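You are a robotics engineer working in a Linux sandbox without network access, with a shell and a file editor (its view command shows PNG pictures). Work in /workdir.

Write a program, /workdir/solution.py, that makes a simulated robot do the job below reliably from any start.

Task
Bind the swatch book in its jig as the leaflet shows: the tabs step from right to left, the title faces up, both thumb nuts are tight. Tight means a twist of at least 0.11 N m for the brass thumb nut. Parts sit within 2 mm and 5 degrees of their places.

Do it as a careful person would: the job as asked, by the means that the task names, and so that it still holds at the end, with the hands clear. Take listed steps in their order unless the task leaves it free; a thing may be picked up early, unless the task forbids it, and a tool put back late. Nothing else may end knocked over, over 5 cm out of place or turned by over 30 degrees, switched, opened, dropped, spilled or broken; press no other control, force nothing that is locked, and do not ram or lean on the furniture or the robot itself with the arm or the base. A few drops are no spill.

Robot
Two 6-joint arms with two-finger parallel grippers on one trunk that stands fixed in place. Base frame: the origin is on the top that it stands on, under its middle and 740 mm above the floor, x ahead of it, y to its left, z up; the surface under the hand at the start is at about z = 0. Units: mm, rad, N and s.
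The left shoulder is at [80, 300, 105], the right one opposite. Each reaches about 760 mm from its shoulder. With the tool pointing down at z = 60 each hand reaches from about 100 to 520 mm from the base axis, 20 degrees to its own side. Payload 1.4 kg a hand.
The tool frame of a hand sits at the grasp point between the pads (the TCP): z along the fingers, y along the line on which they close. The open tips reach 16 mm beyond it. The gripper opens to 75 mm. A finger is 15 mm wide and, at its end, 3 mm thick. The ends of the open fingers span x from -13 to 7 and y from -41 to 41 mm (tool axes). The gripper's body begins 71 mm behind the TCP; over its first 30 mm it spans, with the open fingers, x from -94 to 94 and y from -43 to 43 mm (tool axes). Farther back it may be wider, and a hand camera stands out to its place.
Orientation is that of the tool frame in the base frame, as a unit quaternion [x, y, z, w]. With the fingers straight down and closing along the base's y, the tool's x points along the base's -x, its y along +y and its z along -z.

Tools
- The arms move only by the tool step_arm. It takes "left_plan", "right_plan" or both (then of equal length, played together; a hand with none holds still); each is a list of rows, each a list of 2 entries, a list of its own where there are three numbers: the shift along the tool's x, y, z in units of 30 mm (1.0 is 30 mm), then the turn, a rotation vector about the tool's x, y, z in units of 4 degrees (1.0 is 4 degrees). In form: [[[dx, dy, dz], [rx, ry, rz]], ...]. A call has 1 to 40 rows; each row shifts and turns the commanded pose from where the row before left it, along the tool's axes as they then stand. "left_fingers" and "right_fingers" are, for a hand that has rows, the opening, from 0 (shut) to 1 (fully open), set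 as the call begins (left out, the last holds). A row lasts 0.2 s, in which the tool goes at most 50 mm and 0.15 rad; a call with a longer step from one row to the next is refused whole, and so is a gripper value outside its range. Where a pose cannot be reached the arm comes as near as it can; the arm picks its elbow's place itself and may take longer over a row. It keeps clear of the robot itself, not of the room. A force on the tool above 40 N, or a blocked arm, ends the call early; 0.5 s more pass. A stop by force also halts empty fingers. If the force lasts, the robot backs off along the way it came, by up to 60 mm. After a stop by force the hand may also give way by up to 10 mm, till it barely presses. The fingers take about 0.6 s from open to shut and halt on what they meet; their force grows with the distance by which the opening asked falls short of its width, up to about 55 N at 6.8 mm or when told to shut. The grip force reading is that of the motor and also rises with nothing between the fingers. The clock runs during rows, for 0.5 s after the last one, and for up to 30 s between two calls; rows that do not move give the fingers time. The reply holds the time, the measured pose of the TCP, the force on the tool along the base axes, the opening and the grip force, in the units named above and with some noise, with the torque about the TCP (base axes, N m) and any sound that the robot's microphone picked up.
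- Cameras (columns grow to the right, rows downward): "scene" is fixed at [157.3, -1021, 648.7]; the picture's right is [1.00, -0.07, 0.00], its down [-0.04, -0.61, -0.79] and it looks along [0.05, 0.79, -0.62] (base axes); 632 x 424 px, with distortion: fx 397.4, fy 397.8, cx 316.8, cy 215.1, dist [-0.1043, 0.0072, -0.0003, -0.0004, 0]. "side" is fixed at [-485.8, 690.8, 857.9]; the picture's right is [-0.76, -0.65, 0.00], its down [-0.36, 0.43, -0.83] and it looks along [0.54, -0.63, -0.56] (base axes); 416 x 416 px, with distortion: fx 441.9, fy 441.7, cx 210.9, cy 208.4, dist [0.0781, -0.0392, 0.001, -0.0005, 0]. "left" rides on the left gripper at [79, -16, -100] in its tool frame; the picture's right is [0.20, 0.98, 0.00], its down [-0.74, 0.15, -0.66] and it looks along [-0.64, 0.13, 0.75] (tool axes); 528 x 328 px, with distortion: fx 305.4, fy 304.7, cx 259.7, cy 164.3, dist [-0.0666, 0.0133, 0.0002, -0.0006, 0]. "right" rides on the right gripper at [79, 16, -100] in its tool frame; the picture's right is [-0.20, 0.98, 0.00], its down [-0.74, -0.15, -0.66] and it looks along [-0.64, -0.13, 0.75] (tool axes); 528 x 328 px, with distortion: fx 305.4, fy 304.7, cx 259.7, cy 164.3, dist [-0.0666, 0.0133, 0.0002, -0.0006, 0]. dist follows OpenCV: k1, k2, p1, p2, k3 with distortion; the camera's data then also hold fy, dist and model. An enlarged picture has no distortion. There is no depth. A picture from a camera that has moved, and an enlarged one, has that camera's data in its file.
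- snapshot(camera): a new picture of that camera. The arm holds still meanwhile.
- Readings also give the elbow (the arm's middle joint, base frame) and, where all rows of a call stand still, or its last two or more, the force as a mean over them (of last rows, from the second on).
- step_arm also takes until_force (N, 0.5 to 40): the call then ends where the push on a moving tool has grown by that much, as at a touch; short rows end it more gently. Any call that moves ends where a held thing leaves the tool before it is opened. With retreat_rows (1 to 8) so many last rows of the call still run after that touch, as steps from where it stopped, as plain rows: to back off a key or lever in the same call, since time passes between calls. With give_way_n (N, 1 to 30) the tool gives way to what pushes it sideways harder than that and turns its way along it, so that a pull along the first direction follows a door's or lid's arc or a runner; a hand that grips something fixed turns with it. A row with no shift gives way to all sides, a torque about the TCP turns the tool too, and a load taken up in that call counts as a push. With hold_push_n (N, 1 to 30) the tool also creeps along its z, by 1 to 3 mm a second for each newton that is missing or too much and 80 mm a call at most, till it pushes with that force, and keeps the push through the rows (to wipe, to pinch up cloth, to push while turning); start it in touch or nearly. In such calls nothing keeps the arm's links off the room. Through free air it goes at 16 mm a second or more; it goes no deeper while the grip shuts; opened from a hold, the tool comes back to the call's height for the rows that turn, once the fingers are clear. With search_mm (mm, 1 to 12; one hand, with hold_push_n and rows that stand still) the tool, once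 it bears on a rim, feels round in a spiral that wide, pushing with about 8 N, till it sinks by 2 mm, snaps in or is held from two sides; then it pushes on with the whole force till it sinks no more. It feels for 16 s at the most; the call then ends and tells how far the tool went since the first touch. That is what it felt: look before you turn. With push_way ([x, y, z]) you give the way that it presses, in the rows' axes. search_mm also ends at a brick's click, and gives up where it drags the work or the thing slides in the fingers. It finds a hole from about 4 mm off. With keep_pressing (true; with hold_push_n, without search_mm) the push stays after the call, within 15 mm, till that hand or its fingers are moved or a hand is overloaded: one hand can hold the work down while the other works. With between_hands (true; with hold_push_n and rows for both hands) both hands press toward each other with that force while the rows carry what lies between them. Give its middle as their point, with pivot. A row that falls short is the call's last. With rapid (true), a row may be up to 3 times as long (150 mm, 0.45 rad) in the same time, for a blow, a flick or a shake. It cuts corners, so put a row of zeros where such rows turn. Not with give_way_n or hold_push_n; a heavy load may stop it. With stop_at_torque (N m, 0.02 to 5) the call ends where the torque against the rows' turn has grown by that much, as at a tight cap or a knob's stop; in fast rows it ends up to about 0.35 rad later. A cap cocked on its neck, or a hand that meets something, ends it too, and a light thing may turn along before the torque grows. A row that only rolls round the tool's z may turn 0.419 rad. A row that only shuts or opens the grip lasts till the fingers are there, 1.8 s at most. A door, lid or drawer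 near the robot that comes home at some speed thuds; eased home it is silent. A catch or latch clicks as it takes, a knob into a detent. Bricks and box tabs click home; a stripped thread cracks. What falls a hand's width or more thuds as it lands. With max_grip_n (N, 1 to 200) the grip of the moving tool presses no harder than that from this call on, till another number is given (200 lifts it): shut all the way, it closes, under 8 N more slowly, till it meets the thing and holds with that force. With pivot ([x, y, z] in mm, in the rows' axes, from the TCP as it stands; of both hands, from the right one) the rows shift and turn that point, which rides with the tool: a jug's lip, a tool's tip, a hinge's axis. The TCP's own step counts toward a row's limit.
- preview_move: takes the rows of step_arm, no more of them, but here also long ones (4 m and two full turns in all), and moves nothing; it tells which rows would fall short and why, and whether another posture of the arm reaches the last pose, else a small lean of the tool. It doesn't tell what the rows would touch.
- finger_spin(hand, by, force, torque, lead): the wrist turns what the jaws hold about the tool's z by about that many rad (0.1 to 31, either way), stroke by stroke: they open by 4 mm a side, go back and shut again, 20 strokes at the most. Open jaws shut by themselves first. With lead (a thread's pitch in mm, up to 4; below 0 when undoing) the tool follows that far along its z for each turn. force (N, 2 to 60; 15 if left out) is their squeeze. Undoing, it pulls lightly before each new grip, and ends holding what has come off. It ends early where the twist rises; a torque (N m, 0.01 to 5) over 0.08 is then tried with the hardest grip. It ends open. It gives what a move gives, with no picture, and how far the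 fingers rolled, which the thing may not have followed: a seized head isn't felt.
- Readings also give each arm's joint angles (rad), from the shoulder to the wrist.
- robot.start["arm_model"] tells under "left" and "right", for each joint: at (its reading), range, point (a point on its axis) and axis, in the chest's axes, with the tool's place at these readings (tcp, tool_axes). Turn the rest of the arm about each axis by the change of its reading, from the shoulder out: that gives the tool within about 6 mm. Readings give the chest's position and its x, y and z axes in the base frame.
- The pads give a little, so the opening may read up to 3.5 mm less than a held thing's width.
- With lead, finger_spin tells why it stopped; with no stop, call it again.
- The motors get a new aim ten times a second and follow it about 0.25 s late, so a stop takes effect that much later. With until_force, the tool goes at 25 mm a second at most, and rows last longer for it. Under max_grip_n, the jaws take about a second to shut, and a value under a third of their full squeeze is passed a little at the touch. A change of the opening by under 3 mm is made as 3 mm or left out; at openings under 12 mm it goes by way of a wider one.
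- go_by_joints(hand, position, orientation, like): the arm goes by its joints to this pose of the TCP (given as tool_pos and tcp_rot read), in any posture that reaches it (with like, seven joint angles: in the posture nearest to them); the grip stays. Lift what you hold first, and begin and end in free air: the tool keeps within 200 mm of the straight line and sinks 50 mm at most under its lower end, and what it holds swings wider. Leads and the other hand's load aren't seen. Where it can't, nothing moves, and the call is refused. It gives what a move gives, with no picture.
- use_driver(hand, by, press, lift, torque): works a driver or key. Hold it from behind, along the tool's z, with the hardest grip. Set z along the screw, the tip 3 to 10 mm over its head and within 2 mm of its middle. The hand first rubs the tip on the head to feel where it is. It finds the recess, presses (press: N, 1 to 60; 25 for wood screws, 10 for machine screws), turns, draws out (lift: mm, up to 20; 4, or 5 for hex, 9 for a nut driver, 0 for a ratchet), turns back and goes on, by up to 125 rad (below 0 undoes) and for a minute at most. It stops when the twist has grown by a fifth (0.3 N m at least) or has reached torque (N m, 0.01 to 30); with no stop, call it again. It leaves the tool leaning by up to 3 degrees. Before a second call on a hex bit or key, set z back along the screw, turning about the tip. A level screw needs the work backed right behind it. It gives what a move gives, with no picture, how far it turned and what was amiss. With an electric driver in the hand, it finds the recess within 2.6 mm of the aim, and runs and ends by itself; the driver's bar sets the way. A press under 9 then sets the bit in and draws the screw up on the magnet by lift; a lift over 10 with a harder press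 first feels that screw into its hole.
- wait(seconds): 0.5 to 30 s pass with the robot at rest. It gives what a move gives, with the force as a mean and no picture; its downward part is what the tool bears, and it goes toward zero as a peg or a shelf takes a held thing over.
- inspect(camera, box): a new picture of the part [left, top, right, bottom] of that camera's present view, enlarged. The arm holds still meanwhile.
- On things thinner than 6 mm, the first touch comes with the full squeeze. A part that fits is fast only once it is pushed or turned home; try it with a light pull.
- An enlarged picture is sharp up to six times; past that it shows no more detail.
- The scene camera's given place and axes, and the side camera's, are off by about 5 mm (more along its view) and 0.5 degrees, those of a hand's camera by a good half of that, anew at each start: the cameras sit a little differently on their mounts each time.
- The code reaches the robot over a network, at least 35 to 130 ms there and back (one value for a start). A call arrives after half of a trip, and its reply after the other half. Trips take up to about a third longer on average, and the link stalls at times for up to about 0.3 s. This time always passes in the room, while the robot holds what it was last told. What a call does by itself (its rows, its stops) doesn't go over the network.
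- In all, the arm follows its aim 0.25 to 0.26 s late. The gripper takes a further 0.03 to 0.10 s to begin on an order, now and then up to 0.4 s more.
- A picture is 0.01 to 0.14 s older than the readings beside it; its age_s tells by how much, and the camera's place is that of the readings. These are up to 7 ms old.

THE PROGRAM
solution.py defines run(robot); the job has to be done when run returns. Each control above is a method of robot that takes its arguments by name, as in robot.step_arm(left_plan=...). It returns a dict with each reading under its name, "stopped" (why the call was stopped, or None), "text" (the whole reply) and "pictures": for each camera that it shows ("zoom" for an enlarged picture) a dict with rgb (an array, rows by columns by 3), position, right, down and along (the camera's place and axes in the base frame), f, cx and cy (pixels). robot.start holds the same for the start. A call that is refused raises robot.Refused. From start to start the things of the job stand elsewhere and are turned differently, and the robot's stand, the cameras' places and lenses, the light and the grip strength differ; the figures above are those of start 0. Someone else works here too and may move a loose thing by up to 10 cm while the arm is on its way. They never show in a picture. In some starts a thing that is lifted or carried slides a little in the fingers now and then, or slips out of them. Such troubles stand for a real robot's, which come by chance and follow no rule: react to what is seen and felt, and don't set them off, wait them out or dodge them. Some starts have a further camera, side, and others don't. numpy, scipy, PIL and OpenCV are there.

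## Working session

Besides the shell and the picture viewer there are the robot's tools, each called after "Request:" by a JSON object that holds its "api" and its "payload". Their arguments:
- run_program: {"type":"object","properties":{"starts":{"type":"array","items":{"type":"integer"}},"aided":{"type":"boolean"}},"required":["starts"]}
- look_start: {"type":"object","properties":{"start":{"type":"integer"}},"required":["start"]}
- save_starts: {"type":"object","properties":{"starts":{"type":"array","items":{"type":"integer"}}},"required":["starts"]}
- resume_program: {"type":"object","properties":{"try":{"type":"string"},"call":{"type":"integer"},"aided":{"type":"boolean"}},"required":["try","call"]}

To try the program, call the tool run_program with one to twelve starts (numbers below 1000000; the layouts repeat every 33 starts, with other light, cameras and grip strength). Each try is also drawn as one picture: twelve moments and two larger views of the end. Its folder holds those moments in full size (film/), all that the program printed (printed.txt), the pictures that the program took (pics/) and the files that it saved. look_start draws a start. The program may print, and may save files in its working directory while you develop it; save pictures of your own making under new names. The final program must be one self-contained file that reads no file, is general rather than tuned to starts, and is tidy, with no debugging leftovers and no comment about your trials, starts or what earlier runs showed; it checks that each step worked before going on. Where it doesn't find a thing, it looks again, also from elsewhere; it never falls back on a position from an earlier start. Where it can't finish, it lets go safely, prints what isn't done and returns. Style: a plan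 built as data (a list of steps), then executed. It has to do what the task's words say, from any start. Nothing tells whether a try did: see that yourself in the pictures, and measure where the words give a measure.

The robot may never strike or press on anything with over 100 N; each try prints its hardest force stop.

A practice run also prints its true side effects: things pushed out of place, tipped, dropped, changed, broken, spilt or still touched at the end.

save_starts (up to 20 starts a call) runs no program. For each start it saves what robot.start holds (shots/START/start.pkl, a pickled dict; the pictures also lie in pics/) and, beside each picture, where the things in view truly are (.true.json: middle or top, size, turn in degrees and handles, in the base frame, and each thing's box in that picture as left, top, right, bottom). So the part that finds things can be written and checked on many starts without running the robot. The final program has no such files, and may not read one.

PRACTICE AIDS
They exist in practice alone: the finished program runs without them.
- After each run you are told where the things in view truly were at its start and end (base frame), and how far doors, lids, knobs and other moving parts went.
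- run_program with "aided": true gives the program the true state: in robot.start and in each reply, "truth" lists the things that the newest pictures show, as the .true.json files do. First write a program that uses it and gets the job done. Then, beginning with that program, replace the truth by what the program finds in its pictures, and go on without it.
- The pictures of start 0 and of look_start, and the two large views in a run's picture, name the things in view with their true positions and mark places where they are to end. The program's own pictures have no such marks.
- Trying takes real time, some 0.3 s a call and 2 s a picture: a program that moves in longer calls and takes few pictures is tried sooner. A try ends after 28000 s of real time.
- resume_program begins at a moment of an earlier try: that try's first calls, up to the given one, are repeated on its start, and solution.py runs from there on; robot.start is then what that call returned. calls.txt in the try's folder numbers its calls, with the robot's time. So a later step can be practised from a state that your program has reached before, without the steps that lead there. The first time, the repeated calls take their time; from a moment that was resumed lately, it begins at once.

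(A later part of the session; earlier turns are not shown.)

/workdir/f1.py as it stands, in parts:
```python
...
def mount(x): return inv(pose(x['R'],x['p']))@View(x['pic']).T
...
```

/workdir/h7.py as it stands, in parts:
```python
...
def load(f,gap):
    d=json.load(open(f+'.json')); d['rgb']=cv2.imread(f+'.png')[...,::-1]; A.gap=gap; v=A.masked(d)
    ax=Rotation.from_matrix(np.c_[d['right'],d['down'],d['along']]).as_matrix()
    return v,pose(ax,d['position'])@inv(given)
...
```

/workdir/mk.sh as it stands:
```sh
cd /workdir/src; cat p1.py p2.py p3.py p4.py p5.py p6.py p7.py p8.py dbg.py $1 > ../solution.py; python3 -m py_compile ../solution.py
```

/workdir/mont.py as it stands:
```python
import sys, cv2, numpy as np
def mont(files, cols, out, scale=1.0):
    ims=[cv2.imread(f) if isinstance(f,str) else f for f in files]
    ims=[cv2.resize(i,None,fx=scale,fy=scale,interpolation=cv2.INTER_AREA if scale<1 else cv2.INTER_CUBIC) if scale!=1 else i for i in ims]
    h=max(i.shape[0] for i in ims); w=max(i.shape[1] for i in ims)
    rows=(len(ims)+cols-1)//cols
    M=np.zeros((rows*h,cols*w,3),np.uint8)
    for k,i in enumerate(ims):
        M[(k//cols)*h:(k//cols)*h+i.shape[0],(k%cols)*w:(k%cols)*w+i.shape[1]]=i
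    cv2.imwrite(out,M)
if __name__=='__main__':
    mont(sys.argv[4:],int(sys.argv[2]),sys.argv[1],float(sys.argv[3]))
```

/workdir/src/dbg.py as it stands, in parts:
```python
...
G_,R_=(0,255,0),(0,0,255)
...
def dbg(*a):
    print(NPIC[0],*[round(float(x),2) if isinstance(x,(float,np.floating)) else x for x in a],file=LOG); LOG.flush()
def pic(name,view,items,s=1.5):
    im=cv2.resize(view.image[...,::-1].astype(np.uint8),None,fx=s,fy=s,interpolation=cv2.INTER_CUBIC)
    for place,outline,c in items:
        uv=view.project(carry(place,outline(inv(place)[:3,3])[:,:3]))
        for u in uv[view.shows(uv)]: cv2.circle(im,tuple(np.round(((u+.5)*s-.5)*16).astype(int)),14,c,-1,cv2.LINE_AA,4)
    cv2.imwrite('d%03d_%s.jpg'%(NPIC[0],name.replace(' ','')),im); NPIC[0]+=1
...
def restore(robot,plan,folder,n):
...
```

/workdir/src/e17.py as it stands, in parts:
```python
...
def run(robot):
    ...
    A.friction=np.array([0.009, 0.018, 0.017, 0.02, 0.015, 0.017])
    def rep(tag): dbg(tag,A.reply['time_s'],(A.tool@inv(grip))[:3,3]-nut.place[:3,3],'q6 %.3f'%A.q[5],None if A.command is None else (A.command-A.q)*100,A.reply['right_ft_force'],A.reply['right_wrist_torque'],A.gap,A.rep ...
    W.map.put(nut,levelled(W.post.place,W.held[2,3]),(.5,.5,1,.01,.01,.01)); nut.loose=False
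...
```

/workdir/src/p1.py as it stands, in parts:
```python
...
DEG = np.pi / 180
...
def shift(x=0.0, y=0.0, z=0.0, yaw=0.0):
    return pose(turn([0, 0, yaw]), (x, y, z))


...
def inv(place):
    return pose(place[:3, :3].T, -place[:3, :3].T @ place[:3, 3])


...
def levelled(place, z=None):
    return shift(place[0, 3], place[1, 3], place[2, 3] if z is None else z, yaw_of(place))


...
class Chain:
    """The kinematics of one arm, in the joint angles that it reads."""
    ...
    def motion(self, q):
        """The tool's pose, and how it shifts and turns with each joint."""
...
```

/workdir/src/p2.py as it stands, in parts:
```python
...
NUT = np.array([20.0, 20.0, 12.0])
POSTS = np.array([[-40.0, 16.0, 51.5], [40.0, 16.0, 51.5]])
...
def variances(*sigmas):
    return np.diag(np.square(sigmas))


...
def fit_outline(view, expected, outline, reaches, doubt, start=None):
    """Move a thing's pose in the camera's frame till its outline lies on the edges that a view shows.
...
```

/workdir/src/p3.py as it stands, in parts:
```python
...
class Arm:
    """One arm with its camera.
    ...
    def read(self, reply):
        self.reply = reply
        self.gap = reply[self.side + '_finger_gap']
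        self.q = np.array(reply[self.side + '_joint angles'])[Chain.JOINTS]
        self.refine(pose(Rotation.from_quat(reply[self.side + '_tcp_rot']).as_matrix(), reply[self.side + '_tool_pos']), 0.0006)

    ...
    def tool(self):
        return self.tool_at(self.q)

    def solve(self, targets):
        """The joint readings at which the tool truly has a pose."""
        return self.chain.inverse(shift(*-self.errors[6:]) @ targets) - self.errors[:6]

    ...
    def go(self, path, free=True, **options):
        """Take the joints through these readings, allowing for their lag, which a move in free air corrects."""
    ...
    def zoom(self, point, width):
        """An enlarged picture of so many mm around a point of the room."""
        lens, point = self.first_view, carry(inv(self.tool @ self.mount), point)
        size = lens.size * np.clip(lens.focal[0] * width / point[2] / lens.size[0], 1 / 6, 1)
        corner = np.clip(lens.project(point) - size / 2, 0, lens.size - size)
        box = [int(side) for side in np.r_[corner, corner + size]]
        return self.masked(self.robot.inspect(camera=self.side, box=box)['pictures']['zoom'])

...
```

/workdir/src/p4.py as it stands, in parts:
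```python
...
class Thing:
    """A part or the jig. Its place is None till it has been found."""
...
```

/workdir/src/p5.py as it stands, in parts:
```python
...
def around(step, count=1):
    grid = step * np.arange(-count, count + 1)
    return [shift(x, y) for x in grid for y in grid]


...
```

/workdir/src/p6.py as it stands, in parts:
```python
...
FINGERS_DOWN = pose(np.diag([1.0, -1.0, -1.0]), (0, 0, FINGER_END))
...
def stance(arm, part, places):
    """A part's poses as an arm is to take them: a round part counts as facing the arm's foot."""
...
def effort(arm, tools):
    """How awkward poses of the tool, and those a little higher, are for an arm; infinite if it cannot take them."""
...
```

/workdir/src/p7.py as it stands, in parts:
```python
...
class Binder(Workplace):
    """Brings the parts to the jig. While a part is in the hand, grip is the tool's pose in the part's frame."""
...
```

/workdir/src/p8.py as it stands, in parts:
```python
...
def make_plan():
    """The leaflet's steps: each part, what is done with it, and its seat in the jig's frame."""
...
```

```bash
cd /workdir && cat runs/027_start0/log.txt | tail -80; tail -30 runs/027_start0/calls.txt | cut -c1-200; cat src/e15.py src/e16.py
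```

```text
6   track first nut [-0.13 -0.18 -0.63  0.18 -0.2   0.18] 0.94 79 s2 sd [0.5  0.48 0.65] [0.19 0.07 0.25] True
7    nut z 47.6
7  again 1126.8 [-0.45 -1.83  1.09] q6 -1.384 [-0.22  1.72 -2.12 -2.09  1.25  1.88] [-4.6, -2.0, -1.5] [0.0, 0.11, 0.07] 43.6 0.0
7  again 1130.0 [-1.15 -0.82  0.2 ] q6 -1.388 [ 0.93  1.53 -2.08 -2.14  1.06  2.4 ] [-3.4, -3.5, -1.7] [0.02, 0.08, 0.06] 43.6 0.1
7  shut 1133.0 [-0.78 -0.46  0.13] q6 -1.379 [ 0.94  1.25 -1.83 -2.04  1.07  1.5 ] [-3.2, -3.5, -0.1] [-0.01, 0.07, 0.04] 18.8 17.0
7 CK stroke 4 call 606 t 1133.0
7 stroke 4 1145.6 [ 1.52 -5.61 -0.77] q6 1.566 [ 0.75 -1.98  1.73 -1.91 -2.9   3.53] [4.1, -0.6, 2.2] [0.05, -0.11, 0.12] 18.8 16.0
7  open 1147.2 [ 1.41 -2.74 -0.07] q6 1.581 [ 0.82 -1.96  1.71 -1.88 -1.31  1.99] [2.6, 1.7, 1.6] [-0.08, 0.09, 0.07] 43.6 0.2
7  back 1157.8 [-1.73 -0.7   0.59] q6 -1.381 [ 0.71  1.31 -1.74 -2.54  0.96  2.09] [-4.3, -3.0, -1.6] [-0.02, 0.12, 0.09] 43.6 0.0
7   track first nut [ 0.67 -0.04 -0.42  0.11 -0.29  0.02] 0.92 77 s2 sd [0.52 0.5  0.67] [0.19 0.07 0.26] True
8    nut z 47.3
8  again 1161.2 [-2.17 -2.74 -0.13] q6 -1.379 [-0.09  1.71 -2.23 -2.2  -1.42  1.91] [-4.0, -3.2, -1.9] [-0.09, 0.03, 0.12] 43.6 0.2
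8  again 1164.4 [-1.52  0.   -0.06] q6 -1.381 [ 1.06  1.27 -1.79 -2.18 -1.33  1.9 ] [-3.0, -5.3, -1.6] [-0.08, -0.01, 0.07] 43.6 0.0
8  again 1167.6 [-1.6  -1.45  0.76] q6 -1.381 [ 1.09  1.86 -2.12 -2.05  1.12  1.85] [-4.5, -3.3, -1.2] [0.01, 0.07, 0.11] 43.6 0.0
8  shut 1170.8 [-0.31 -0.7   0.64] q6 -1.381 [ 1.05  1.52 -1.85 -1.74  0.97  1.83] [-2.9, -2.1, 0.3] [-0.02, 0.09, 0.01] 19.2 16.1
8 CK stroke 5 call 615 t 1170.8
8 stroke 5 1183.9 [ 1.57 -3.87 -0.33] q6 1.567 [ 0.49 -2.26  2.19 -2.12 -2.37  3.1 ] [3.1, -0.5, 2.2] [0.04, -0.09, 0.11] 18.8 16.5
8  open 1185.5 [ 1.23 -2.83  0.13] q6 1.569 [ 0.56 -2.2   2.2  -2.2  -1.68  2.92] [3.1, 2.8, 1.1] [-0.06, 0.05, 0.08] 43.6 0.0
8  back 1196.1 [-1.95 -0.3   0.34] q6 -1.381 [ 1.21  1.56 -1.71 -2.43 -1.11  1.87] [-1.8, -2.8, -0.9] [-0.07, 0.07, 0.05] 43.6 0.2
8   track first nut [-0.01 -0.53 -0.42  0.08 -0.19  0.1 ] 0.93 78 s2 sd [0.51 0.49 0.66] [0.2  0.07 0.26] True
9    nut z 47.01
9  again 1199.4 [-2.65 -2.61  0.51] q6 -1.385 [ 1.15  2.34 -2.44 -2.28  1.06  2.19] [-3.7, -4.0, -1.7] [-0.03, 0.13, 0.04] 43.6 0.1
9  again 1202.9 [-2.12 -1.58 -0.35] q6 -1.379 [ 1.21  2.08 -2.4  -2.16 -1.61  1.88] [-3.9, -4.2, -1.5] [-0.1, 0.05, 0.09] 43.6 0.2
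9  again 1206.1 [-1.58 -0.82  0.56] q6 -1.382 [ 1.24  2.42 -2.43 -2.03 -1.41  2.  ] [-2.8, -3.5, -1.2] [-0.09, -0.02, 0.06] 43.6 0.0
9  shut 1209.3 [-0.69 -0.36  0.07] q6 -1.376 [ 1.14  2.05 -2.3  -1.63 -1.66  1.36] [-2.2, -3.1, -1.2] [-0.06, 0.07, 0.07] 19.2 16.4
9 CK stroke 6 call 624 t 1209.3
9 stroke 6 1217.5 [ 2.08 -4.43 -0.09] q6 1.565 [ 1.08 -1.49  1.59 -1.66 -1.93  3.35] [4.5, 0.1, 2.1] [0.12, -0.09, 0.09] 19.2 16.1
9  open 1219.1 [ 2.4  -4.08 -0.06] q6 1.576 [ 0.95 -1.56  1.68 -1.76 -1.98  2.3 ] [3.6, 1.5, -0.1] [-0.06, 0.06, 0.05] 44.0 0.1
9  back 1229.7 [-1.57 -0.92 -0.15] q6 -1.381 [ 1.36  1.53 -1.69 -2.75 -1.29  1.92] [-3.2, -3.3, -1.2] [-0.08, 0.04, 0.08] 44.0 0.0
9        crept [0.29 0.11 0.28]
9   track first nut [-0.14  0.02 -0.49  0.09 -0.04  0.08] 0.98 82 s1 sd [0.51 0.49 0.66] [0.2  0.07 0.26] True
10    nut z 46.57
10  again 1233.1 [-2.13 -3.25  0.69] q6 -1.387 [ 1.48  2.51 -2.44 -2.38  1.08  2.5 ] [-3.7, -4.0, -1.5] [0.0, 0.14, 0.1] 44.0 0.0
10  again 1236.5 [-1.94 -1.58  0.31] q6 -1.377 [ 1.29  2.23 -2.14 -2.4  -1.57  1.84] [-3.4, -3.7, -2.1] [-0.08, 0.03, 0.07] 44.0 0.1
10  again 1239.7 [-2.23 -1.88  0.11] q6 -1.386 [ 1.28  2.43 -2.36 -2.39 -1.58  2.43] [-3.5, -3.0, -0.4] [-0.1, -0.01, 0.07] 44.0 0.0
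10  shut 1242.9 [-0.5  -0.15  0.43] q6 -1.378 [ 1.17  2.33 -2.1  -1.64 -1.59  1.6 ] [-4.0, -3.6, -0.1] [0.04, -0.06, 0.07] 19.2 16.6
10 CK stroke 7 call 633 t 1242.9
10 stroke 7 1251.1 [ 2.11 -4.    0.04] q6 1.571 [ 1.1  -1.26  1.47 -1.54 -1.69  3.08] [3.7, 0.4, 1.9] [0.1, -0.03, 0.09] 19.2 16.3
10  open 1252.7 [ 2.44 -4.01  0.01] q6 1.578 [ 1.11 -1.3   1.5  -1.57 -1.73  2.37] [3.0, 1.5, 0.8] [-0.06, 0.05, 0.06] 44.0 0.0
10  back 1263.4 [-3.6  -2.14 -0.42] q6 -1.381 [ 1.32  2.54 -2.63 -2.58 -1.21  2.17] [-2.6, -4.4, -1.6] [-0.08, 0.06, 0.06] 44.0 0.0
10   track first nut [-0.09  0.11 -0.35  0.04 -0.11  0.06] 0.95 80 s1 sd [0.53 0.51 0.67] [0.21 0.07 0.26] True
11    nut z 46.25
11  again 1266.9 [ 0.44 -1.61  1.  ] q6 -1.386 [ 1.48  2.03 -1.77 -2.47  0.94  2.61] [-5.0, -3.0, -0.6] [0.02, 0.07, 0.03] 44.0 0.0
11  again 1270.3 [-1.27 -1.31  0.29] q6 -1.377 [ 1.3   1.73 -1.51 -2.52 -1.66  1.96] [-3.7, -2.2, -1.0] [-0.1, -0.01, 0.09] 44.0 0.0
11  again 1273.8 [-2.33 -1.71  0.19] q6 -1.377 [ 1.26  1.98 -1.73 -2.38 -1.54  1.62] [-3.9, -3.3, -0.8] [-0.09, 0.0, 0.09] 44.0 0.1
11  shut 1277.0 [-0.81 -0.66  0.54] q6 -1.378 [ 1.26  2.05 -1.63 -1.82 -1.59  1.74] [-3.2, -3.1, 0.2] [-0.08, 0.01, 0.06] 18.8 16.2
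11 CK stroke 8 call 642 t 1277.0
11 stroke 8 1286.0 [ 1.9  -4.18  0.08] q6 1.566 [ 1.01 -1.54  1.88 -1.65 -1.87  3.07] [4.6, -0.6, 3.0] [0.09, -0.09, 0.1] 18.8 16.5
11  open 1287.6 [ 2.07 -3.98 -0.01] q6 1.574 [ 1.02 -1.57  1.86 -1.67 -1.79  2.26] [4.4, 1.4, 0.1] [-0.11, 0.04, 0.09] 43.6 0.2
11  back 1298.2 [-4.43 -2.58 -0.29] q6 -1.379 [ 1.2   2.36 -2.25 -2.73 -1.31  1.5 ] [-3.8, -3.7, -2.2] [-0.12, 0.06, 0.05] 43.6 0.0
11   track first nut [ 0.04 -0.35 -0.44  0.02 -0.1   0.06] 0.94 79 s1 sd [0.5  0.48 0.65] [0.21 0.07 0.26] True
12    nut z 45.93
12  again 1301.6 [-1.21 -2.31  1.31] q6 -1.382 [ 1.25  2.25 -1.7  -2.75  0.85  1.63] [-4.0, -3.0, -1.4] [0.0, 0.08, 0.07] 43.6 0.0
12  again 1304.8 [-2.83 -2.63 -0.37] q6 -1.393 [ 1.39  2.13 -1.92 -2.88 -1.53  2.73] [-4.8, -3.4, -2.0] [-0.12, 0.06, 0.11] 43.6 0.2
12  again 1308.0 [-4.09 -3.4  -0.44] q6 -1.385 [ 1.38  2.57 -2.52 -2.76 -1.5   2.62] [-3.4, -3.7, -2.2] [-0.06, 0.03, 0.08] 43.6 0.1
12  shut 1311.0 [-0.6  -0.9   0.58] q6 -1.377 [ 1.38  2.31 -1.8  -1.82 -1.59  1.87] [-2.9, -3.0, 0.1] [-0.09, 0.0, 0.04] 18.8 16.0
12 CK stroke 9 call 651 t 1311.0
12 stroke 9 1319.2 [ 2.34 -4.58  0.24] q6 1.573 [ 1.22 -2.05  2.38 -2.52 -1.87  3.06] [4.3, -0.1, 2.5] [0.12, -0.07, 0.06] 18.8 15.9
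12  open 1320.8 [ 1.67 -4.44  0.67] q6 1.583 [ 1.04 -1.39  1.94 -2.48 -1.94  2.1 ] [4.2, 0.4, 0.9] [-0.05, 0.06, 0.07] 43.6 0.1
12  back 1331.4 [-3.69 -2.    0.65] q6 -1.378 [ 1.23  2.5  -2.1  -3.16 -1.26  2.08] [-4.1, -3.9, -0.9] [-0.11, 0.09, 0.06] 43.6 0.0
12   track first nut [ 0.34  0.12 -0.58  0.06 -0.06 -0.  ] 0.93 78 s2 sd [0.51 0.49 0.66] [0.21 0.07 0.26] True
13    nut z 45.45
13  again 1335.0 [-2.97 -3.1   0.29] q6 -1.377 [ 1.26  2.39 -2.09 -3.    1.07  1.71] [-4.0, -4.1, -1.4] [0.0, 0.09, 0.07] 43.6 0.1
13  again 1338.2 [-3.57 -2.47 -0.14] q6 -1.384 [ 1.28  2.6  -2.38 -2.8  -1.41  2.09] [-3.7, -4.4, -1.4] [-0.09, 0.05, 0.09] 43.6 0.0
13  again 1341.2 [-3.79 -2.49 -0.24] q6 -1.380 [ 1.24  2.94 -2.8  -2.54 -1.41  1.84] [-3.5, -3.3, -1.7] [-0.08, 0.02, 0.09] 43.6 0.2
13  shut 1344.2 [-0.5   0.04  0.12] q6 -1.375 [ 1.17  2.58 -2.27 -1.45 -1.52  1.34] [-4.1, -3.5, 0.2] [-0.07, -0.02, 0.02] 19.2 16.6
13 CK stroke 10 call 660 t 1344.2
13 stroke 10 1354.8 [ 2.33 -3.62  0.41] q6 1.561 [ 1.03 -1.49  1.87 -1.85 -1.61  3.68] [3.6, -0.2, 0.2] [0.11, -0.06, 0.17] 18.8 16.6
13  open 1356.4 [ 2.72 -3.43  0.47] q6 1.574 [ 1.06 -1.42  1.82 -1.87 -1.54  2.34] [4.8, 1.4, 2.0] [-0.08, 0.01, 0.08] 43.6 0.2
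13  back 1367.0 [-1.97 -2.03  0.73] q6 -1.388 [ 1.65  2.41 -1.93 -3.25 -1.22  2.48] [-3.2, -3.2, -0.6] [-0.08, 0.06, 0.06] 43.6 0.0
13   track first nut [ 0.03  0.6  -0.48  0.12 -0.03 -0.04] 0.93 78 s3 sd [0.52 0.5  0.67] [0.21 0.07 0.26] True
14    nut z 44.94
14  again 1370.6 [-1.94 -3.85  0.87] q6 -1.379 [ 1.71  2.82 -2.2  -2.78  1.04  2.04] [-3.9, -3.7, -2.0] [0.0, 0.05, 0.07] 43.6 0.0
14  again 1374.0 [-2.15 -2.58  0.14] q6 -1.379 [ 1.61  2.52 -1.97 -2.76 -1.49  1.8 ] [-3.8, -3.2, -0.7] [-0.08, 0.01, 0.11] 43.6 0.0
14  again 1377.2 [-2.77 -3.28  0.19] q6 -1.384 [ 1.74  2.89 -2.27 -2.73 -1.4   2.12] [-3.9, -3.7, -1.2] [-0.1, 0.01, 0.08] 43.6 0.0
14  shut 1380.2 [-0.51 -1.63 -0.13] q6 -1.379 [ 1.71  2.26 -1.77 -2.06 -1.48  1.68] [-3.7, -3.1, 0.2] [-0.03, -0.08, 0.05] 19.2 16.7
14 CK stroke 11 call 669 t 1380.2
14 TEXT right ['stopped in row 31 (right hand): the held thing left the tool; the commanded pose is now the measured one'] [0.3  0.04 2.03 1.11 1.6  1.27] [ 0.31 -0.03  2.1   1.1   1.53  1.6 ]
14 the right arm was stopped: stopped in row 31 (right hand): the held thing left the tool; the commanded pose is now the measured one 1392.7 [ 11.36 -14.74  -1.07] q6 1.270 None [0.7, -0.1, -0.4] [0.02, 0.08, -0.01] 0.0 0.1
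14 CK stopped call 670 t 1392.7
644 1287.6 s step_arm
645 1296.2 s step_arm
646 1298.2 s step_arm
647 1298.3 s inspect
648 1301.6 s step_arm
649 1304.8 s step_arm
650 1308.0 s step_arm
651 1311.0 s step_arm
652 1319.2 s step_arm
653 1320.8 s step_arm
654 1329.4 s step_arm
655 1331.4 s step_arm
656 1331.5 s inspect
657 1335.0 s step_arm
658 1338.2 s step_arm
659 1341.2 s step_arm
660 1344.2 s step_arm
661 1354.8 s step_arm
662 1356.4 s step_arm
663 1365.0 s step_arm
664 1367.0 s step_arm
665 1367.1 s inspect
666 1370.6 s step_arm
667 1374.0 s step_arm
668 1377.2 s step_arm
669 1380.2 s step_arm
670 1392.7 s step_arm
671 1393.5 s go_by_joints
672 1395.3 s step_arm
673 1397.5 s step_arm
Binder.screw=None
def run(robot):
    plan=make_plan(); W=restore(robot,plan,'021_start0',526); A=W.arm; s=plan[12]
    W.map.put(W.stack[-1],W.jig.place@plan[9].seat,(1,1,.5,.005,.005,.01))
    W.approach(s.seat)
    c=stance(A,W.part,levelled(W.post.place,POST_TOP+15))
    def orbit(angles): return A.solve(np.array([c@shift(yaw=-a)@W.grip for a in angles]))
    dbg(A.chain.slack(orbit(np.arange(-2,2.01,.25))))
    A.go(orbit(np.arange(0,-1.71,-.1))); dbg('start',W.held[:3,3]-c[:3,3],A.q)
    for rep in range(2):
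      for sgn in (1,-1):
        for a in sgn*np.arange(-1.7,1.6,.425):
            A.go(orbit(a+sgn*np.linspace(0,.425,5)[1:]),free=False); dbg(round(a+sgn*.425,2),W.held[:3,3]-c[:3,3],lean_of(W.held)/DEG,(A.command-A.q)*100,A.reply['right_ft_force'],A.reply['right_wrist_torque'])
      dbg('sag',A.sag*100,'fr',A.friction*100)
      break
    A.go(orbit(np.arange(-1.6,0.01,.1)))
    W.align(s.seat); checkpoint(W,'aligned')
    dbg(W.lower(44),W.held[:3,3]); W.see_book(2,.6); dbg(W.misalignment(s.seat),W.held[:3,3])
    checkpoint(W,'on post')
Binder.screw=None
def run(robot):
    plan=make_plan(); W=restore(robot,plan,'024_start0',562); A=W.arm; s=plan[12]; robot=W.robot
    A.go([A.overhead(A.tool,110)],speed=12)
    T=A.tool
    for k,sp in enumerate((45,45,12,12,6,6,6,6)):
        if sp>6: A.go([A.solve(shift(x=30*(-1)**k,z=20*(-1)**k)@A.tool)],speed=sp)
        else: A.settle(T)
        p=[A.tool[:3,3]]; lag=(A.command-A.q)*100
        for j in range(3):
            if j==0: A.look()
            else: A.read(robot.wait(seconds=.5) if k%2 else robot.step_arm(right_plan=[[[0,0,0],[0,0,0]]]))
            p.append(A.tool[:3,3])
        dbg(sp,np.diff(p,axis=0).ravel(),lag,(A.command-A.q)*100)
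```

```bash
cd /workdir && cat > src/e18.py <<'EOF'
Binder.screw=None
def run(robot):
    plan=make_plan(); W=restore(robot,plan,'027_start0',669); A=W.arm; s=plan[12]; robot=W.robot; nut=s.part
    A.friction=np.array([0.009, 0.02, 0.018, 0.02, 0.014, 0.017]); dbg('sag',A.sag*100)
    A.sag=np.zeros(6)
    grip=shift(z=4.5)@FINGERS_DOWN
    rec=[]
    def rep(tag):
        rec.append((A.q,A.command,A.way,A.reply['right_ft_force'],A.reply['right_wrist_torque'])); pickle.dump(rec,open('rec.pkl','wb'))
        dbg(tag,(inv(grip)@inv(inv(A.tool@inv(grip))@nut.place)@grip)[:3,3]*0+(inv(A.tool)@nut.place)[:3,3],'q6 %.3f'%A.q[5],None if A.command is None else (A.command-A.q)*100,A.reply['right_ft_force'],A.reply['right_wrist_torque'],A.gap,A.reply['right_grasp_force'])
    def orbit(a,b,rise=0):
        c=stance(A,nut,levelled(nut.place))
        return A.solve(np.array([c@shift(z=rise,yaw=-t)@grip for t in np.linspace(a,b,int(abs(b-a)/.1)+2)[1:]]))
    def seen():
        view=A.zoom(nut.place[:3,3],62); exp=inv(view.camera)@nut.place
        fit=max((fit_outline(view,exp,nut_outline,(2,1,.7),variances(4,4,2,.01,.01,.01),exp@st) for st in around(3)),key=lambda f:f.count)
        pic('nut',view,[(fit.place,nut_outline,G_)]); dbg('      seen in tool',(A.mount@fit.place)[:3,3],fit.share,fit.count)
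    A.grip(0,200); rep('hard'); seen()
    a=-1.55
    for k in range(16):
        try: A.go(orbit(a,a+.2,-1),free=False); rep('seg %d'%k)
        except Trouble as t:
            rep(str(t)); break
        a+=.2
        if k%2: seen()
    A.grip(44); rep('open'); seen(); A.go([A.solve(shift(z=30)@A.tool)],speed=12)
EOF
sh mk.sh e18.py
```

```text
(no output)
```

Request:
{"api": "resume_program", "payload": {"try": "027_start0", "call": 669}}

```text
start 0: the program ran to its end; ended at 1418 s after 29 calls; force stops 0; side effects: none; picture: runs/028_start0/film.png
truly, at the start (base frame, mm): black swatch board middle [169.0, -523.0, 14.0], turned -177.0 degrees; purple swatch board middle [241.0, 141.0, 14.0], turned 169.0 degrees; blue swatch board middle [349.0, -447.0, 14.0], turned 2.0 degrees; teal swatch board middle [415.0, 94.0, 14.0], turned -10.0 degrees; green swatch board middle [169.0, -437.0, 14.0], turned -179.0 degrees; yellow swatch board middle [257.0, 226.0, 14.0], turned 171.0 degrees; orange swatch board middle [350.0, -533.0, 14.0], turned -1.0 degrees; red swatch board middle [221.0, 45.0, 14.0], turned -13.0 degrees; white swatch board middle [171.0, -621.0, 14.0], turned 0.0 degrees; brown front cover middle [433.0, 184.0, 14.0], turned -13.0 degrees; silver washer middle [350.0, 25.0, 14.0], turned -101.0 degrees; silver washer middle [301.0, -613.0, 14.0], turned -89.0 degrees; brass thumb nut middle [517.0, -100.0, 6.0], turned -174.0 degrees; brass thumb nut middle [510.0, -355.0, 6.0], turned -109.0 degrees; back cover middle [264.0, -220.0, 30.0], turned -90.0 degrees; slatted rest middle [328.0, 118.0, 6.0], turned -101.0 degrees
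truly, at the end (base frame, mm): black swatch board middle [264.0, -220.0, 12.0], turned -90.0 degrees; purple swatch board middle [264.0, -219.0, 15.0], turned -90.0 degrees; blue swatch board middle [264.0, -220.0, 18.0], turned -90.0 degrees; teal swatch board middle [264.0, -220.0, 21.0], turned -91.0 degrees; green swatch board middle [264.0, -220.0, 24.0], turned -91.0 degrees; yellow swatch board middle [264.0, -220.0, 27.0], turned -91.0 degrees; orange swatch board middle [264.0, -220.0, 30.0], turned -91.0 degrees; red swatch board middle [264.0, -220.0, 33.0], turned -91.0 degrees; white swatch board middle [264.0, -220.0, 36.0], turned -90.0 degrees; brown front cover middle [270.0, -220.0, 39.0], turned -91.0 degrees; silver washer middle [279.0, -260.0, 43.0], turned -100.0 degrees; silver washer middle [281.0, -181.0, 43.0], turned -10.0 degrees; brass thumb nut middle [517.0, -100.0, 6.0], turned -174.0 degrees; brass thumb nut middle [280.0, -180.0, 51.0], turned -106.0 degrees; back cover middle [264.0, -220.0, 29.0], turned -90.0 degrees; green furniture middle [220.0, 675.0, 6.0], turned -2.0 degrees
```

```bash
cd /workdir; cat runs/028_start0/log.txt; cat runs/028_start0/printed.txt; ls runs/028_start0 | head -40
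```

```text
0 sag [ 0.33  0.63 -0.42  0.62 -0.08  0.16]
0 hard [-0.98 -1.13 20.44] q6 -1.379 [ 1.6   2.26 -1.75 -2.06 -1.5   1.64] [-3.4, -3.3, 0.6] [-0.03, -0.07, 0.05] 18.4 50.0
1       seen in tool [-3.19 -0.7  24.43] 0.89 42
1 seg 0 [-2.76  0.32 20.55] q6 -1.210 [ 0.34  2.81 -2.12 -2.15 -1.01  3.63] [-5.3, -2.3, 0.1] [-0.07, 0.04, 0.21] 18.4 49.1
1 seg 1 [-3.3   1.3  20.47] q6 -1.018 [-0.01  2.57 -2.06 -2.09  0.9   3.06] [-6.2, -1.5, 0.1] [0.01, -0.07, 0.27] 18.4 49.5
2       seen in tool [-1.55 -0.2  21.22] 0.95 42
2 seg 2 [-2.75  1.59 20.49] q6 -0.852 [ 0.42  2.62 -1.98 -2.33 -0.82  4.58] [-5.7, -3.8, -0.7] [0.05, -0.01, 0.3] 18.4 49.0
2 seg 3 [-2.84  2.37 20.32] q6 -0.675 [-0.36  2.24 -1.84 -2.53  0.74  4.73] [-5.7, -0.7, -0.3] [-0.05, 0.06, 0.38] 18.4 48.7
3       seen in tool [-3.47 -0.71 24.44] 0.98 45
3 seg 4 [-1.95  2.25 20.39] q6 -0.511 [ 0.04  2.59 -2.05 -2.3  -0.84  5.77] [-5.5, -2.3, 0.1] [-0.05, 0.04, 0.43] 18.4 49.3
3 seg 5 [-1.63  3.37 20.35] q6 -0.342 [-0.06  2.8  -2.29 -1.92  1.57  6.19] [-4.5, -1.0, 0.1] [0.01, 0.18, 0.48] 18.4 50.3
4       seen in tool [-1.81 -0.26 21.49] 0.95 41
4 seg 6 [-0.78  3.78 20.33] q6 -0.141 [ 0.33  2.49 -1.96 -1.99  1.41  3.28] [-7.3, -3.0, 0.1] [0.09, -0.01, 0.21] 18.4 50.7
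4 seg 7 [-0.38  3.99 20.28] q6 0.008 [ 0.04  2.53 -2.04 -1.96  1.44  5.44] [-6.0, -1.7, -0.9] [0.02, 0.03, 0.43] 18.4 49.0
5       seen in tool [-2.19 -0.3  21.5 ] 1.0 45
5 seg 8 [ 0.82  4.3  20.26] q6 0.182 [ 0.12  2.24  1.89 -2.05  1.29  5.22] [-0.9, 0.2, 2.5] [0.13, -0.03, 0.38] 18.8 51.6
5 seg 9 [ 1.98  4.   20.68] q6 0.375 [ 0.63 -1.32  1.63 -1.78  1.44  3.08] [4.6, 3.0, 2.5] [0.08, 0.03, 0.18] 18.4 50.0
6       seen in tool [-1.79 -0.39 21.83] 0.98 44
6 seg 10 [ 2.57  3.89 20.48] q6 0.513 [ 0.2  -1.25  1.53 -1.36  1.44  6.62] [3.7, 2.6, 1.0] [0.08, -0.1, 0.49] 18.4 49.7
6 seg 11 [ 1.46  4.57 20.46] q6 0.710 [ 0.49 -1.34  1.47  1.72  1.43  4.51] [5.1, 2.3, -0.5] [0.16, -0.1, 0.32] 18.8 51.2
7       seen in tool [-3.   -0.42 21.77] 0.98 45
7 seg 12 [ 3.28  2.56 20.25] q6 0.896 [ 0.18 -1.65  1.85 -1.96  0.96  3.78] [4.3, 2.2, 1.7] [0.15, -0.12, 0.23] 18.4 49.5
7 seg 13 [ 2.5   1.73 20.73] q6 1.050 [ 0.46 -1.24  1.47 -1.33 -0.6   6.61] [4.7, 2.2, 0.6] [0.06, -0.08, 0.43] 18.4 50.5
8       seen in tool [-3.66 -0.54 22.2 ] 0.98 43
8 seg 14 [ 3.42  2.71 20.62] q6 1.271 [ 0.39 -0.96  1.29  1.87  1.07  3.29] [2.9, 2.1, 0.1] [0.15, -0.15, 0.21] 18.4 50.7
8 seg 15 [ 2.5   1.74 20.96] q6 1.443 [ 0.13 -1.8   2.19  1.4  -1.35  5.43] [5.0, 1.8, -0.3] [0.06, -0.18, 0.42] 18.4 49.1
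9       seen in tool [ 0.84  1.39 16.  ] 0.79 34
9 open [ 3.12  2.15 21.54] q6 1.477 [ 0.43 -0.99  1.64  1.1  -1.38  2.  ] [4.6, 2.1, 0.4] [0.01, -0.15, 0.06] 44.4 0.0
10       seen in tool [ 0.33  1.14 19.07] 0.7 59
calls.txt
d000_nut.jpg
d001_nut.jpg
d002_nut.jpg
d003_nut.jpg
d004_nut.jpg
d005_nut.jpg
d006_nut.jpg
d007_nut.jpg
d008_nut.jpg
d009_nut.jpg
film
film.png
log.txt
pics
printed.txt
rec.pkl
solution.py
start.pkl
```

```bash
cd /workdir && cat > /tmp/a1.py <<'EOF'
import pickle,numpy as np,sys
exec(open('/workdir/src/p1.py').read())
np.set_printoptions(precision=3,suppress=True,linewidth=200)
st=pickle.load(open('/workdir/runs/028_start0/start.pkl','rb'))
C=Chain(st,'right'); print(C.limits)
rec=pickle.load(open('/workdir/runs/028_start0/rec.pkl','rb'))
T=[];L=[]
for q,c,w,f,t in rec:
    J=C.motion(q)[1].copy(); J[:3]/=1000
    T.append(J.T@np.r_[f,t]); L.append(c-q)
T=np.array(T);L=np.array(L)
for j in range(6):
    A=np.c_[L[:,j],np.ones(len(L))]; p=np.linalg.lstsq(A,T[:,j],rcond=None)[0]
    print(j,p,'zero at lag',-p[1]/p[0]*100,'res',np.std(A@p-T[:,j]))
print(np.c_[L*100,T])
EOF
python3 /tmp/a1.py; head -12 runs/027_start0/log.txt; tail -12 runs/024_start0/log.txt
```

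```text
[[-2.583 -1.536  0.035 -1.536  0.035 -2.059]
 [ 3.019  2.059  3.054  1.536  3.107  2.059]]
0 [-61.549   0.573] zero at lag 0.9315229159936754 res 0.15907086418437244
1 [17.811 -0.254] zero at lag 1.4255765295294032 res 0.23967098369122986
2 [-91.033  -0.052] zero at lag -0.05687998780881684 res 0.46507049620557783
3 [-61.158  -0.584] zero at lag -0.9548158587911937 res 0.9360708099507006
4 [-8.209 -0.157] zero at lag -1.918506185412378 res 0.09178929425654543
5 [-10.044   0.303] zero at lag 3.0144916154737222 res 0.0745273447241282
[[ 1.603  2.26  -1.746 -2.064 -1.5    1.637 -0.272  0.025  1.269  1.107  0.176  0.153]
 [ 0.335  2.806 -2.115 -2.15  -1.008  3.625  0.32   0.285  1.772  1.43  -0.178  0.046]
 [-0.013  2.573 -2.061 -2.095  0.903  3.057  0.658  0.159  1.717  1.356 -0.361  0.008]
 [ 0.421  2.618 -1.984 -2.334 -0.816  4.575  0.128  0.403  2.185  1.573 -0.063 -0.076]
 [-0.362  2.24  -1.842 -2.525  0.744  4.735  0.889  0.355  1.692  1.287 -0.412 -0.149]
 [ 0.041  2.59  -2.051 -2.298 -0.835  5.765  0.57   0.275  1.818  1.468 -0.118 -0.263]
 [-0.056  2.799 -2.289 -1.919  1.567  6.192  0.787  0.304  1.453  1.2   -0.312 -0.357]
 [ 0.333  2.488 -1.964 -1.989  1.41   3.279  0.407  0.239  2.289  1.82  -0.206 -0.129]
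 [ 0.04   2.533 -2.038 -1.959  1.442  5.439  0.761  0.468  2.025  1.42  -0.206 -0.381]
 [ 0.125  2.235  1.895 -2.055  1.288  5.215  0.53  -0.629 -0.335  0.23  -0.208 -0.367]
 [ 0.63  -1.322  1.629 -1.783  1.441  3.076  0.3   -0.791 -2.111 -1.16  -0.285 -0.058]
 [ 0.199 -1.252  1.53  -1.364  1.437  6.618  0.628 -0.526 -1.646 -1.122 -0.212 -0.36 ]
 [ 0.491 -1.341  1.469  1.721  1.431  4.513  0.225 -0.256 -1.736 -1.499 -0.149 -0.157]
 [ 0.181 -1.653  1.848 -1.963  0.962  3.778  0.206 -0.741 -1.959 -1.235 -0.267 -0.058]
 [ 0.458 -1.24   1.466 -1.325 -0.6    6.607  0.354 -0.434 -1.783 -1.301 -0.147 -0.225]
 [ 0.388 -0.962  1.286  1.868  1.074  3.285  0.328 -0.346 -1.243 -0.997 -0.283 -0.061]
 [ 0.132 -1.798  2.19   1.398 -1.349  5.426  0.218 -0.331 -1.734 -1.462 -0.014 -0.191]
 [ 0.428 -0.99   1.644  1.105 -1.381  2.001 -0.025 -0.431 -1.756 -1.336 -0.098  0.16 ]]
0 first 991.6 [ 1.42 -2.94  0.8 ] q6 1.504 [-0.22 -1.54  1.88 -1.54  0.2   3.21] [3.2, -0.3, 4.3] [0.21, -0.13, 0.1] 18.4 54.5
0   hold [-0.08  0.09 -0.18 -0.15 -0.73 -0.  ] 1.00 44 18.4
1   track front cover [0.01 0.2  0.56 0.07 0.03 0.04] 0.97 66 s0 sd [1.58 2.03 1.54] [0.18 0.08 0.35] True
2 [[ 1.18 -2.93]] 48.79
2  open 993.5 [ 1.27 -2.03 -0.73] q6 1.520 [-0.13 -1.52  1.69 -1.51  0.38  1.6 ] [2.5, 1.3, 1.7] [-0.02, 0.1, 0.1] 44.4 0.1
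2  back 1004.0 [-2.97  1.4  -0.74] q6 -1.393 [ 0.52  1.44 -2.28 -1.72 -0.98  1.81] [-3.6, -3.8, -1.2] [-0.1, 0.03, 0.08] 44.4 0.1
2   track first nut [-2.89 -0.92  1.17  0.32 -0.37  0.4 ] 0.93 78 s3 sd [2.23 2.17 2.05] [0.23 0.09 0.3 ] True
3    nut z 48.99
3  again 1007.3 [-0.95  2.22 -0.08] q6 -1.380 [ 0.25  1.07 -1.9  -1.5   1.33  1.33] [-3.3, -4.2, -1.7] [-0.01, 0.07, 0.05] 44.4 0.1
3  again 1010.3 [-0.53 -0.44 -0.23] q6 -1.388 [-0.61  1.53 -2.44 -1.27  1.36  1.95] [-4.4, -2.8, -1.4] [0.04, 0.08, 0.07] 44.4 0.1
3  shut 1013.7 [ 0.31 -0.83 -0.34] q6 -1.382 [-0.45  1.33 -2.33 -1.07  1.13  1.4 ] [-4.2, -2.6, -0.6] [0.02, 0.1, 0.06] 18.8 16.4
3 CK stroke 0 call 577 t 1013.7
11   hold [ 0.04 -0.04  0.05  0.02 -0.15 -0.  ] 1.00 43 18.4
12   track front cover [ 0.14 -0.33 -0.25  0.06 -0.04  0.01] 0.98 130 s2 sd [0.36 0.41 0.31] [0.09 0.07 0.12] True
13   seen [0.32 0.46] 54.31
13 CK aligned call 562 t 982.7
13      sink 4.31 [0.71 0.07 5.41] 1.11 [1.2, -0.9, 4.4]
13      sink 2.16 [ 1.39 -0.72  4.84] 3.78 [1.1, 0.6, 5.7]
13      sink 1.94 [0.62 0.61 4.69] 6.54 [2.9, 0.2, 9.2]
13 False [ 280.81 -177.56   48.69]
13   hold [ 0.02 -0.01 -0.04  0.02 -0.32 -0.  ] 0.98 42 18.4
14   track front cover [-2.39 -0.64 -0.76 -0.    0.22  0.23] 0.98 130 s50 sd [0.41 0.46 0.35] [0.09 0.07 0.11] False
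15 [[0.96 1.12]] [ 280.79 -177.56   48.66]
15 CK on post call 567 t 986.2
```

```bash
cd /workdir && ls runs; grep -h -E "seated|rel|route|set " runs/013_start0/log.txt runs/017_start0/log.txt | head -70; ls shots | wc -l; ls shots/0 shots/0/pics; ls *.py
```

```text
003_start1
004_start0
005_start0
006_start0
006_start5
007_start0
007_start5
007_start8
008_start0
008_start8
009_start0
009_start1
009_start15
009_start20
009_start31
009_start8
010_start0
011_start8
012_start1
012_start12
012_start2
012_start20
012_start27
012_start4
013_start0
014_start0
015_start0
016_start0
017_start0
018_start0
019_start0
020_start0
021_start0
022_start0
023_start0
024_start0
025_start0
026_start0
027_start0
028_start0
0 route black [ 179.12 -530.94   12.04    0.01   -0.03 -177.57] right [13.  0.  0.  0.  0.  0.] None t 81.5
16   rel [-1.02 -0.64 -1.02 -0.5 ] 0.96 [-0.1, 0.9, 2.5]
17   seated True [-0.86 -0.52  0.03 -0.12  0.24  0.15]
17 route purple [251.61 135.51  12.02  -0.     0.03 168.38] right [-13.   0.   0.   0.   0. 180.] None t 131.8
29   rel [-1.36 -0.28 -1.36  0.04] 1.43 [-0.1, 0.0, 3.7]
30   seated True [-2.15 -0.34  0.91 -0.02  0.16 -0.23]
30 route blue [ 359.44 -445.61   11.99    0.02   -0.      1.46] right [-13.   0.   0.   0.   0. 180.] None t 177.4
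40   rel [-0.75 -0.49 -0.75 -0.36] 0.95 [0.9, 0.0, 2.5]
41   seated True [-0.5   0.35  0.86 -0.22 -0.03 -0.21]
41 route teal [428.6   98.34  11.94  -0.08   0.01 -10.55] left [-13.   0.   0.   0.   0. 180.] [128. -76.  30.] t 65.7
45   set [ 1.43  2.81 -5.18] [-0.9, 0.1, 6.9]
45 route teal [125.23 -74.13   0.     0.     0.    30.15] right [-13.   0.   0.   0.   0. 180.] None t 221.1
55   rel [ 0.28 -1.81  0.28 -1.61] -0.02 [1.5, -0.5, 2.9]
56   seated True [ 0.43  0.37 -0.64  0.07 -0.22  0.06]
56 route green [ 178.74 -447.75   11.95    0.      0.01 -179.54] right [25.  0.  0.  0.  0.  0.] None t 300.4
66   rel [-0.24 -0.27 -0.24 -0.33] 0.45 [0.0, 1.1, 3.7]
67   seated True [ 0.21 -0.26  1.06 -0.05  0.33 -0.4 ]
67 route yellow [267.69 219.18  12.     0.02   0.08 170.45] left [13.  0.  0.  0.  0.  0.] [ 128.  -76. -150.] t 252.2
70   set [ 2.27 -2.48 -7.07] [0.7, -0.6, 5.9]
70 route yellow [ 127.24  -79.74    0.     -0.     -0.   -151.04] right [13.  0.  0.  0.  0.  0.] None t 346.7
81   rel [-0.   -2.79 -0.   -2.65] 0.28 [0.8, -1.6, 3.4]
82   seated True [ 0.36 -1.27 -0.49 -0.14 -0.59  0.09]
82 route orange [ 360.91 -532.93   11.85    0.1    -0.01   -1.44] right [ 13.   0.   0.   0.   0. 180.] None t 414.1
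93   rel [ 0.05 -1.91  0.05 -1.53] 0.44 [0.8, 0.2, 5.3]
94   seated True [-0.01 -0.06  0.76 -0.14  0.42  0.51]
94 route red [234.4   49.31  12.    -0.01   0.   -13.43] right [13.  0.  0.  0.  0.  0.] None t 459.3
104   rel [-0.03 -0.62 -0.03 -0.7 ] 1.04 [-1.1, 1.0, 2.2]
105   seated True [ 0.54  0.16  0.11 -0.07 -0.59  0.23]
105 route white [ 179.71 -620.7    12.      0.05   -0.01   -0.61] right [-13.   0.   0.   0.   0. 180.] None t 499.4
116   rel [0.08 0.63 0.08 0.37] 0.44 [0.8, 1.6, 3.9]
117   seated True [-0.49  1.49  0.3  -0.51  0.8  -0.15]
117 route brown [445.65 183.01  12.01  -0.04   0.   -13.73] left [-13.   0.   0.   0.   0. 180.] [ 128.  -76. -150.] t 374.1
121   set [-2.38  1.8  -8.77] [-1.5, -6.4, 11.8]
121 route brown [ 126.88  -78.84    0.     -0.     -0.   -150.04] right [13.  0.  0.  0.  0.  0.] None t 549.8
129   rel [-0.22  0.09 -0.22 -0.51] 0.41 [-1.3, 0.8, 3.1]
130   seated True [-0.75  0.58 -1.83 -0.56  0.2  -0.51]
130 route washer0 [ 313.33 -619.16   11.98   -0.     -0.     -0.13] right [0. 0. 0. 0. 0. 0.] None t 613.4
0 route washer0 [ 299.65 -619.97   12.     -0.01    0.     -0.19] right [0. 0. 0. 0. 0. 0.] None t 712.1
9   rel [-0.59  0.52] -0.17 [0.5, -0.7, 2.2]
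10   seated True [-0.49  0.47 -1.27 -0.37  0.03 -0.  ]
10 route washer1 [350.53  27.9   11.94  -0.     0.01   0.07] right [0.  0.  0.9 0.  8.  0. ] None t 761.0
22   rel [2.62 0.24] 0.38 [0.1, 2.1, 2.6]
23   seated True [ 2.2   1.11  0.05 -0.16 -0.02  0.  ]
23 route nut0 [ 506.41 -358.9     7.09    1.97  -12.48   -2.28] right [0.  0.  0.9 0.  8.  0. ] [142. -62.   0.] t 805.5
26   set [ 1.24 -0.62 -1.37] [-1.1, 0.6, 9.0]
26 route nut0 [ 141.88  -63.61    0.     -0.     -0.   -109.01] right [0. 0. 0. 0. 0. 0.] None t 834.9
33
shots/0:
pics
start.pkl

shots/0/pics:
000_left.json
000_left.png
000_left.true.json
000_right.json
000_right.png
000_right.true.json
000_scene.json
000_scene.png
000_scene.true.json
000_side.json
000_side.png
000_side.true.json
a4.py
a5.py
b1.py
base.py
e1.py
e2.py
e3.py
e4.py
e5.py
f1.py
f2.py
g1.py
g2.py
g3.py
g4.py
g5.py
h1.py
h2.py
h3.py
h4.py
h5.py
h6.py
h7.py
h8.py
h9.py
lay.py
mont.py
s1.py
solution.py
t1.py
t2.py
t3.py
vis.py
```

```bash
cd /workdir && cat lay.py | head -30; python3 - <<'EOF'
import json
d=json.load(open('/workdir/shots/0/pics/000_scene.true.json'))
print(type(d), (d.keys() if isinstance(d,dict) else len(d)))
L=d if isinstance(d,list) else d[list(d.keys())[0]]
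for t in L: print(str(t)[:170])
EOF
```

```text
import json, glob, pickle, numpy as np, cv2
from mont import mont
ims=[]
COL={'black':(30,30,30),'purple':(160,50,110),'blue':(200,80,30),'teal':(150,150,20),'green':(50,150,50),'yellow':(30,210,230),'orange':(30,120,240),'red':(30,30,210),'white':(255,255,255),'brown':(40,70,110),'silver':(200,200,200),'brass':(0,180,200),'back':(100,100,100),'slatted':(120,170,200)}
for s in range(33):
    T=json.load(open(f'shots/{s}/pics/000_scene.true.json'))['things']
    d=pickle.load(open(f'shots/{s}/start.pkl','rb'))
    print(s, list(d['pictures']), np.round(d['pictures']['scene']['position']), d['pictures']['scene']['rgb'].shape, d['pictures']['left']['rgb'].shape, round(d['pictures']['left']['f']), d['left_tool_pos'], d['right_tool_pos'],d['arm_model']['left']['point'][0],d['arm_model']['right']['point'][0], d['chest position'])
    print('    ',' '.join(f"{t['name'].split()[0][:4]}({t['centre'][0]:.0f},{t['centre'][1]:.0f},{t['yaw']:.0f})" for t in T))
    im=np.full((260,460,3),170,np.uint8)
    P=lambda x,y:(int(230-y*0.3),int(230-x*0.3))
    for t in T[::-1]:
        c=np.array(t['centre'][:2]); a=np.radians(t['yaw']); R=np.array([[np.cos(a),-np.sin(a)],[np.sin(a),np.cos(a)]])
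        pts=[P(*(c+R@(np.array(t['size'][:2])*k/2))) for k in ((1,1),(1,-1),(-1,-1),(-1,1))]
        cv2.fillPoly(im,[np.array(pts)],COL.get(t['name'].split()[0],(255,0,255)))
    for y in (300,-300): cv2.circle(im,P(60,y),10,(0,0,0),1)
    cv2.putText(im,str(s),(5,20),0,0.7,(0,0,0),2)
    ims.append(im)
mont(ims,4,'v/m.png')
<class 'dict'> dict_keys(['time_s', 'things'])Traceback (most recent call last):
  File "<stdin>", line 5, in <module>
TypeError: 'float' object is not iterable
```

```bash
cd /workdir && cat > /tmp/a2.py <<'EOF'
import pickle,json,numpy as np,sys
exec(''.join(open('/workdir/src/p%d.py'%i).read() for i in range(1,7)))
np.set_printoptions(precision=2,suppress=True,linewidth=200)
class R: pass
for s in range(33):
    r=R(); r.start=pickle.load(open(f'/workdir/shots/{s}/start.pkl','rb'))
    T=json.load(open(f'/workdir/shots/{s}/pics/000_scene.true.json'))['things']
    b=[t for t in T if t['name'].startswith('back')][0]
    jig=shift(b['centre'][0],b['centre'][1],0,b['yaw']*DEG)@shift(y=-6)
    out=[]
    for side in ('right','left'):
        A=Arm(r,side); nut=Thing('n','nut',NUT,None)
        for p in POSTS:
            c=stance(A,nut,jig@shift(p[0],p[1],46)); g=shift(z=4.5)@FINGERS_DOWN
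            tools=np.array([c@shift(yaw=-t)@g for t in np.linspace(-1.95,1.95,15)])
            q=A.solve(tools); e=effort(A,tools)
            out.append('%s d%3.0f e0 %4.1f emax %4.1f q6 %.2f %.2f'%(side[0],np.linalg.norm(c[:2,3]-A.chain.foot),e[7],e.max(),q[0,5],q[-1,5]) if np.isfinite(e[7]) else '-')
    print(s,jig[:2,3],b['yaw'],' | '.join(out))
EOF
python3 /tmp/a2.py
```

```text
0 [ 258. -220.] -90.0 r d245 e0  0.7 emax  0.9 q6 -1.77 1.77 | r d218 e0  0.7 emax  0.8 q6 -1.75 1.75 | - | -Traceback (most recent call last):
  File "/tmp/a2.py", line 8, in <module>
    b=[t for t in T if t['name'].startswith('back')][0]
      ~~~~~~~~~~~~~~~~~~~~~~~~~~~~~~~~~~~~~~~~~~~~~~^^^
IndexError: list index out of range
```

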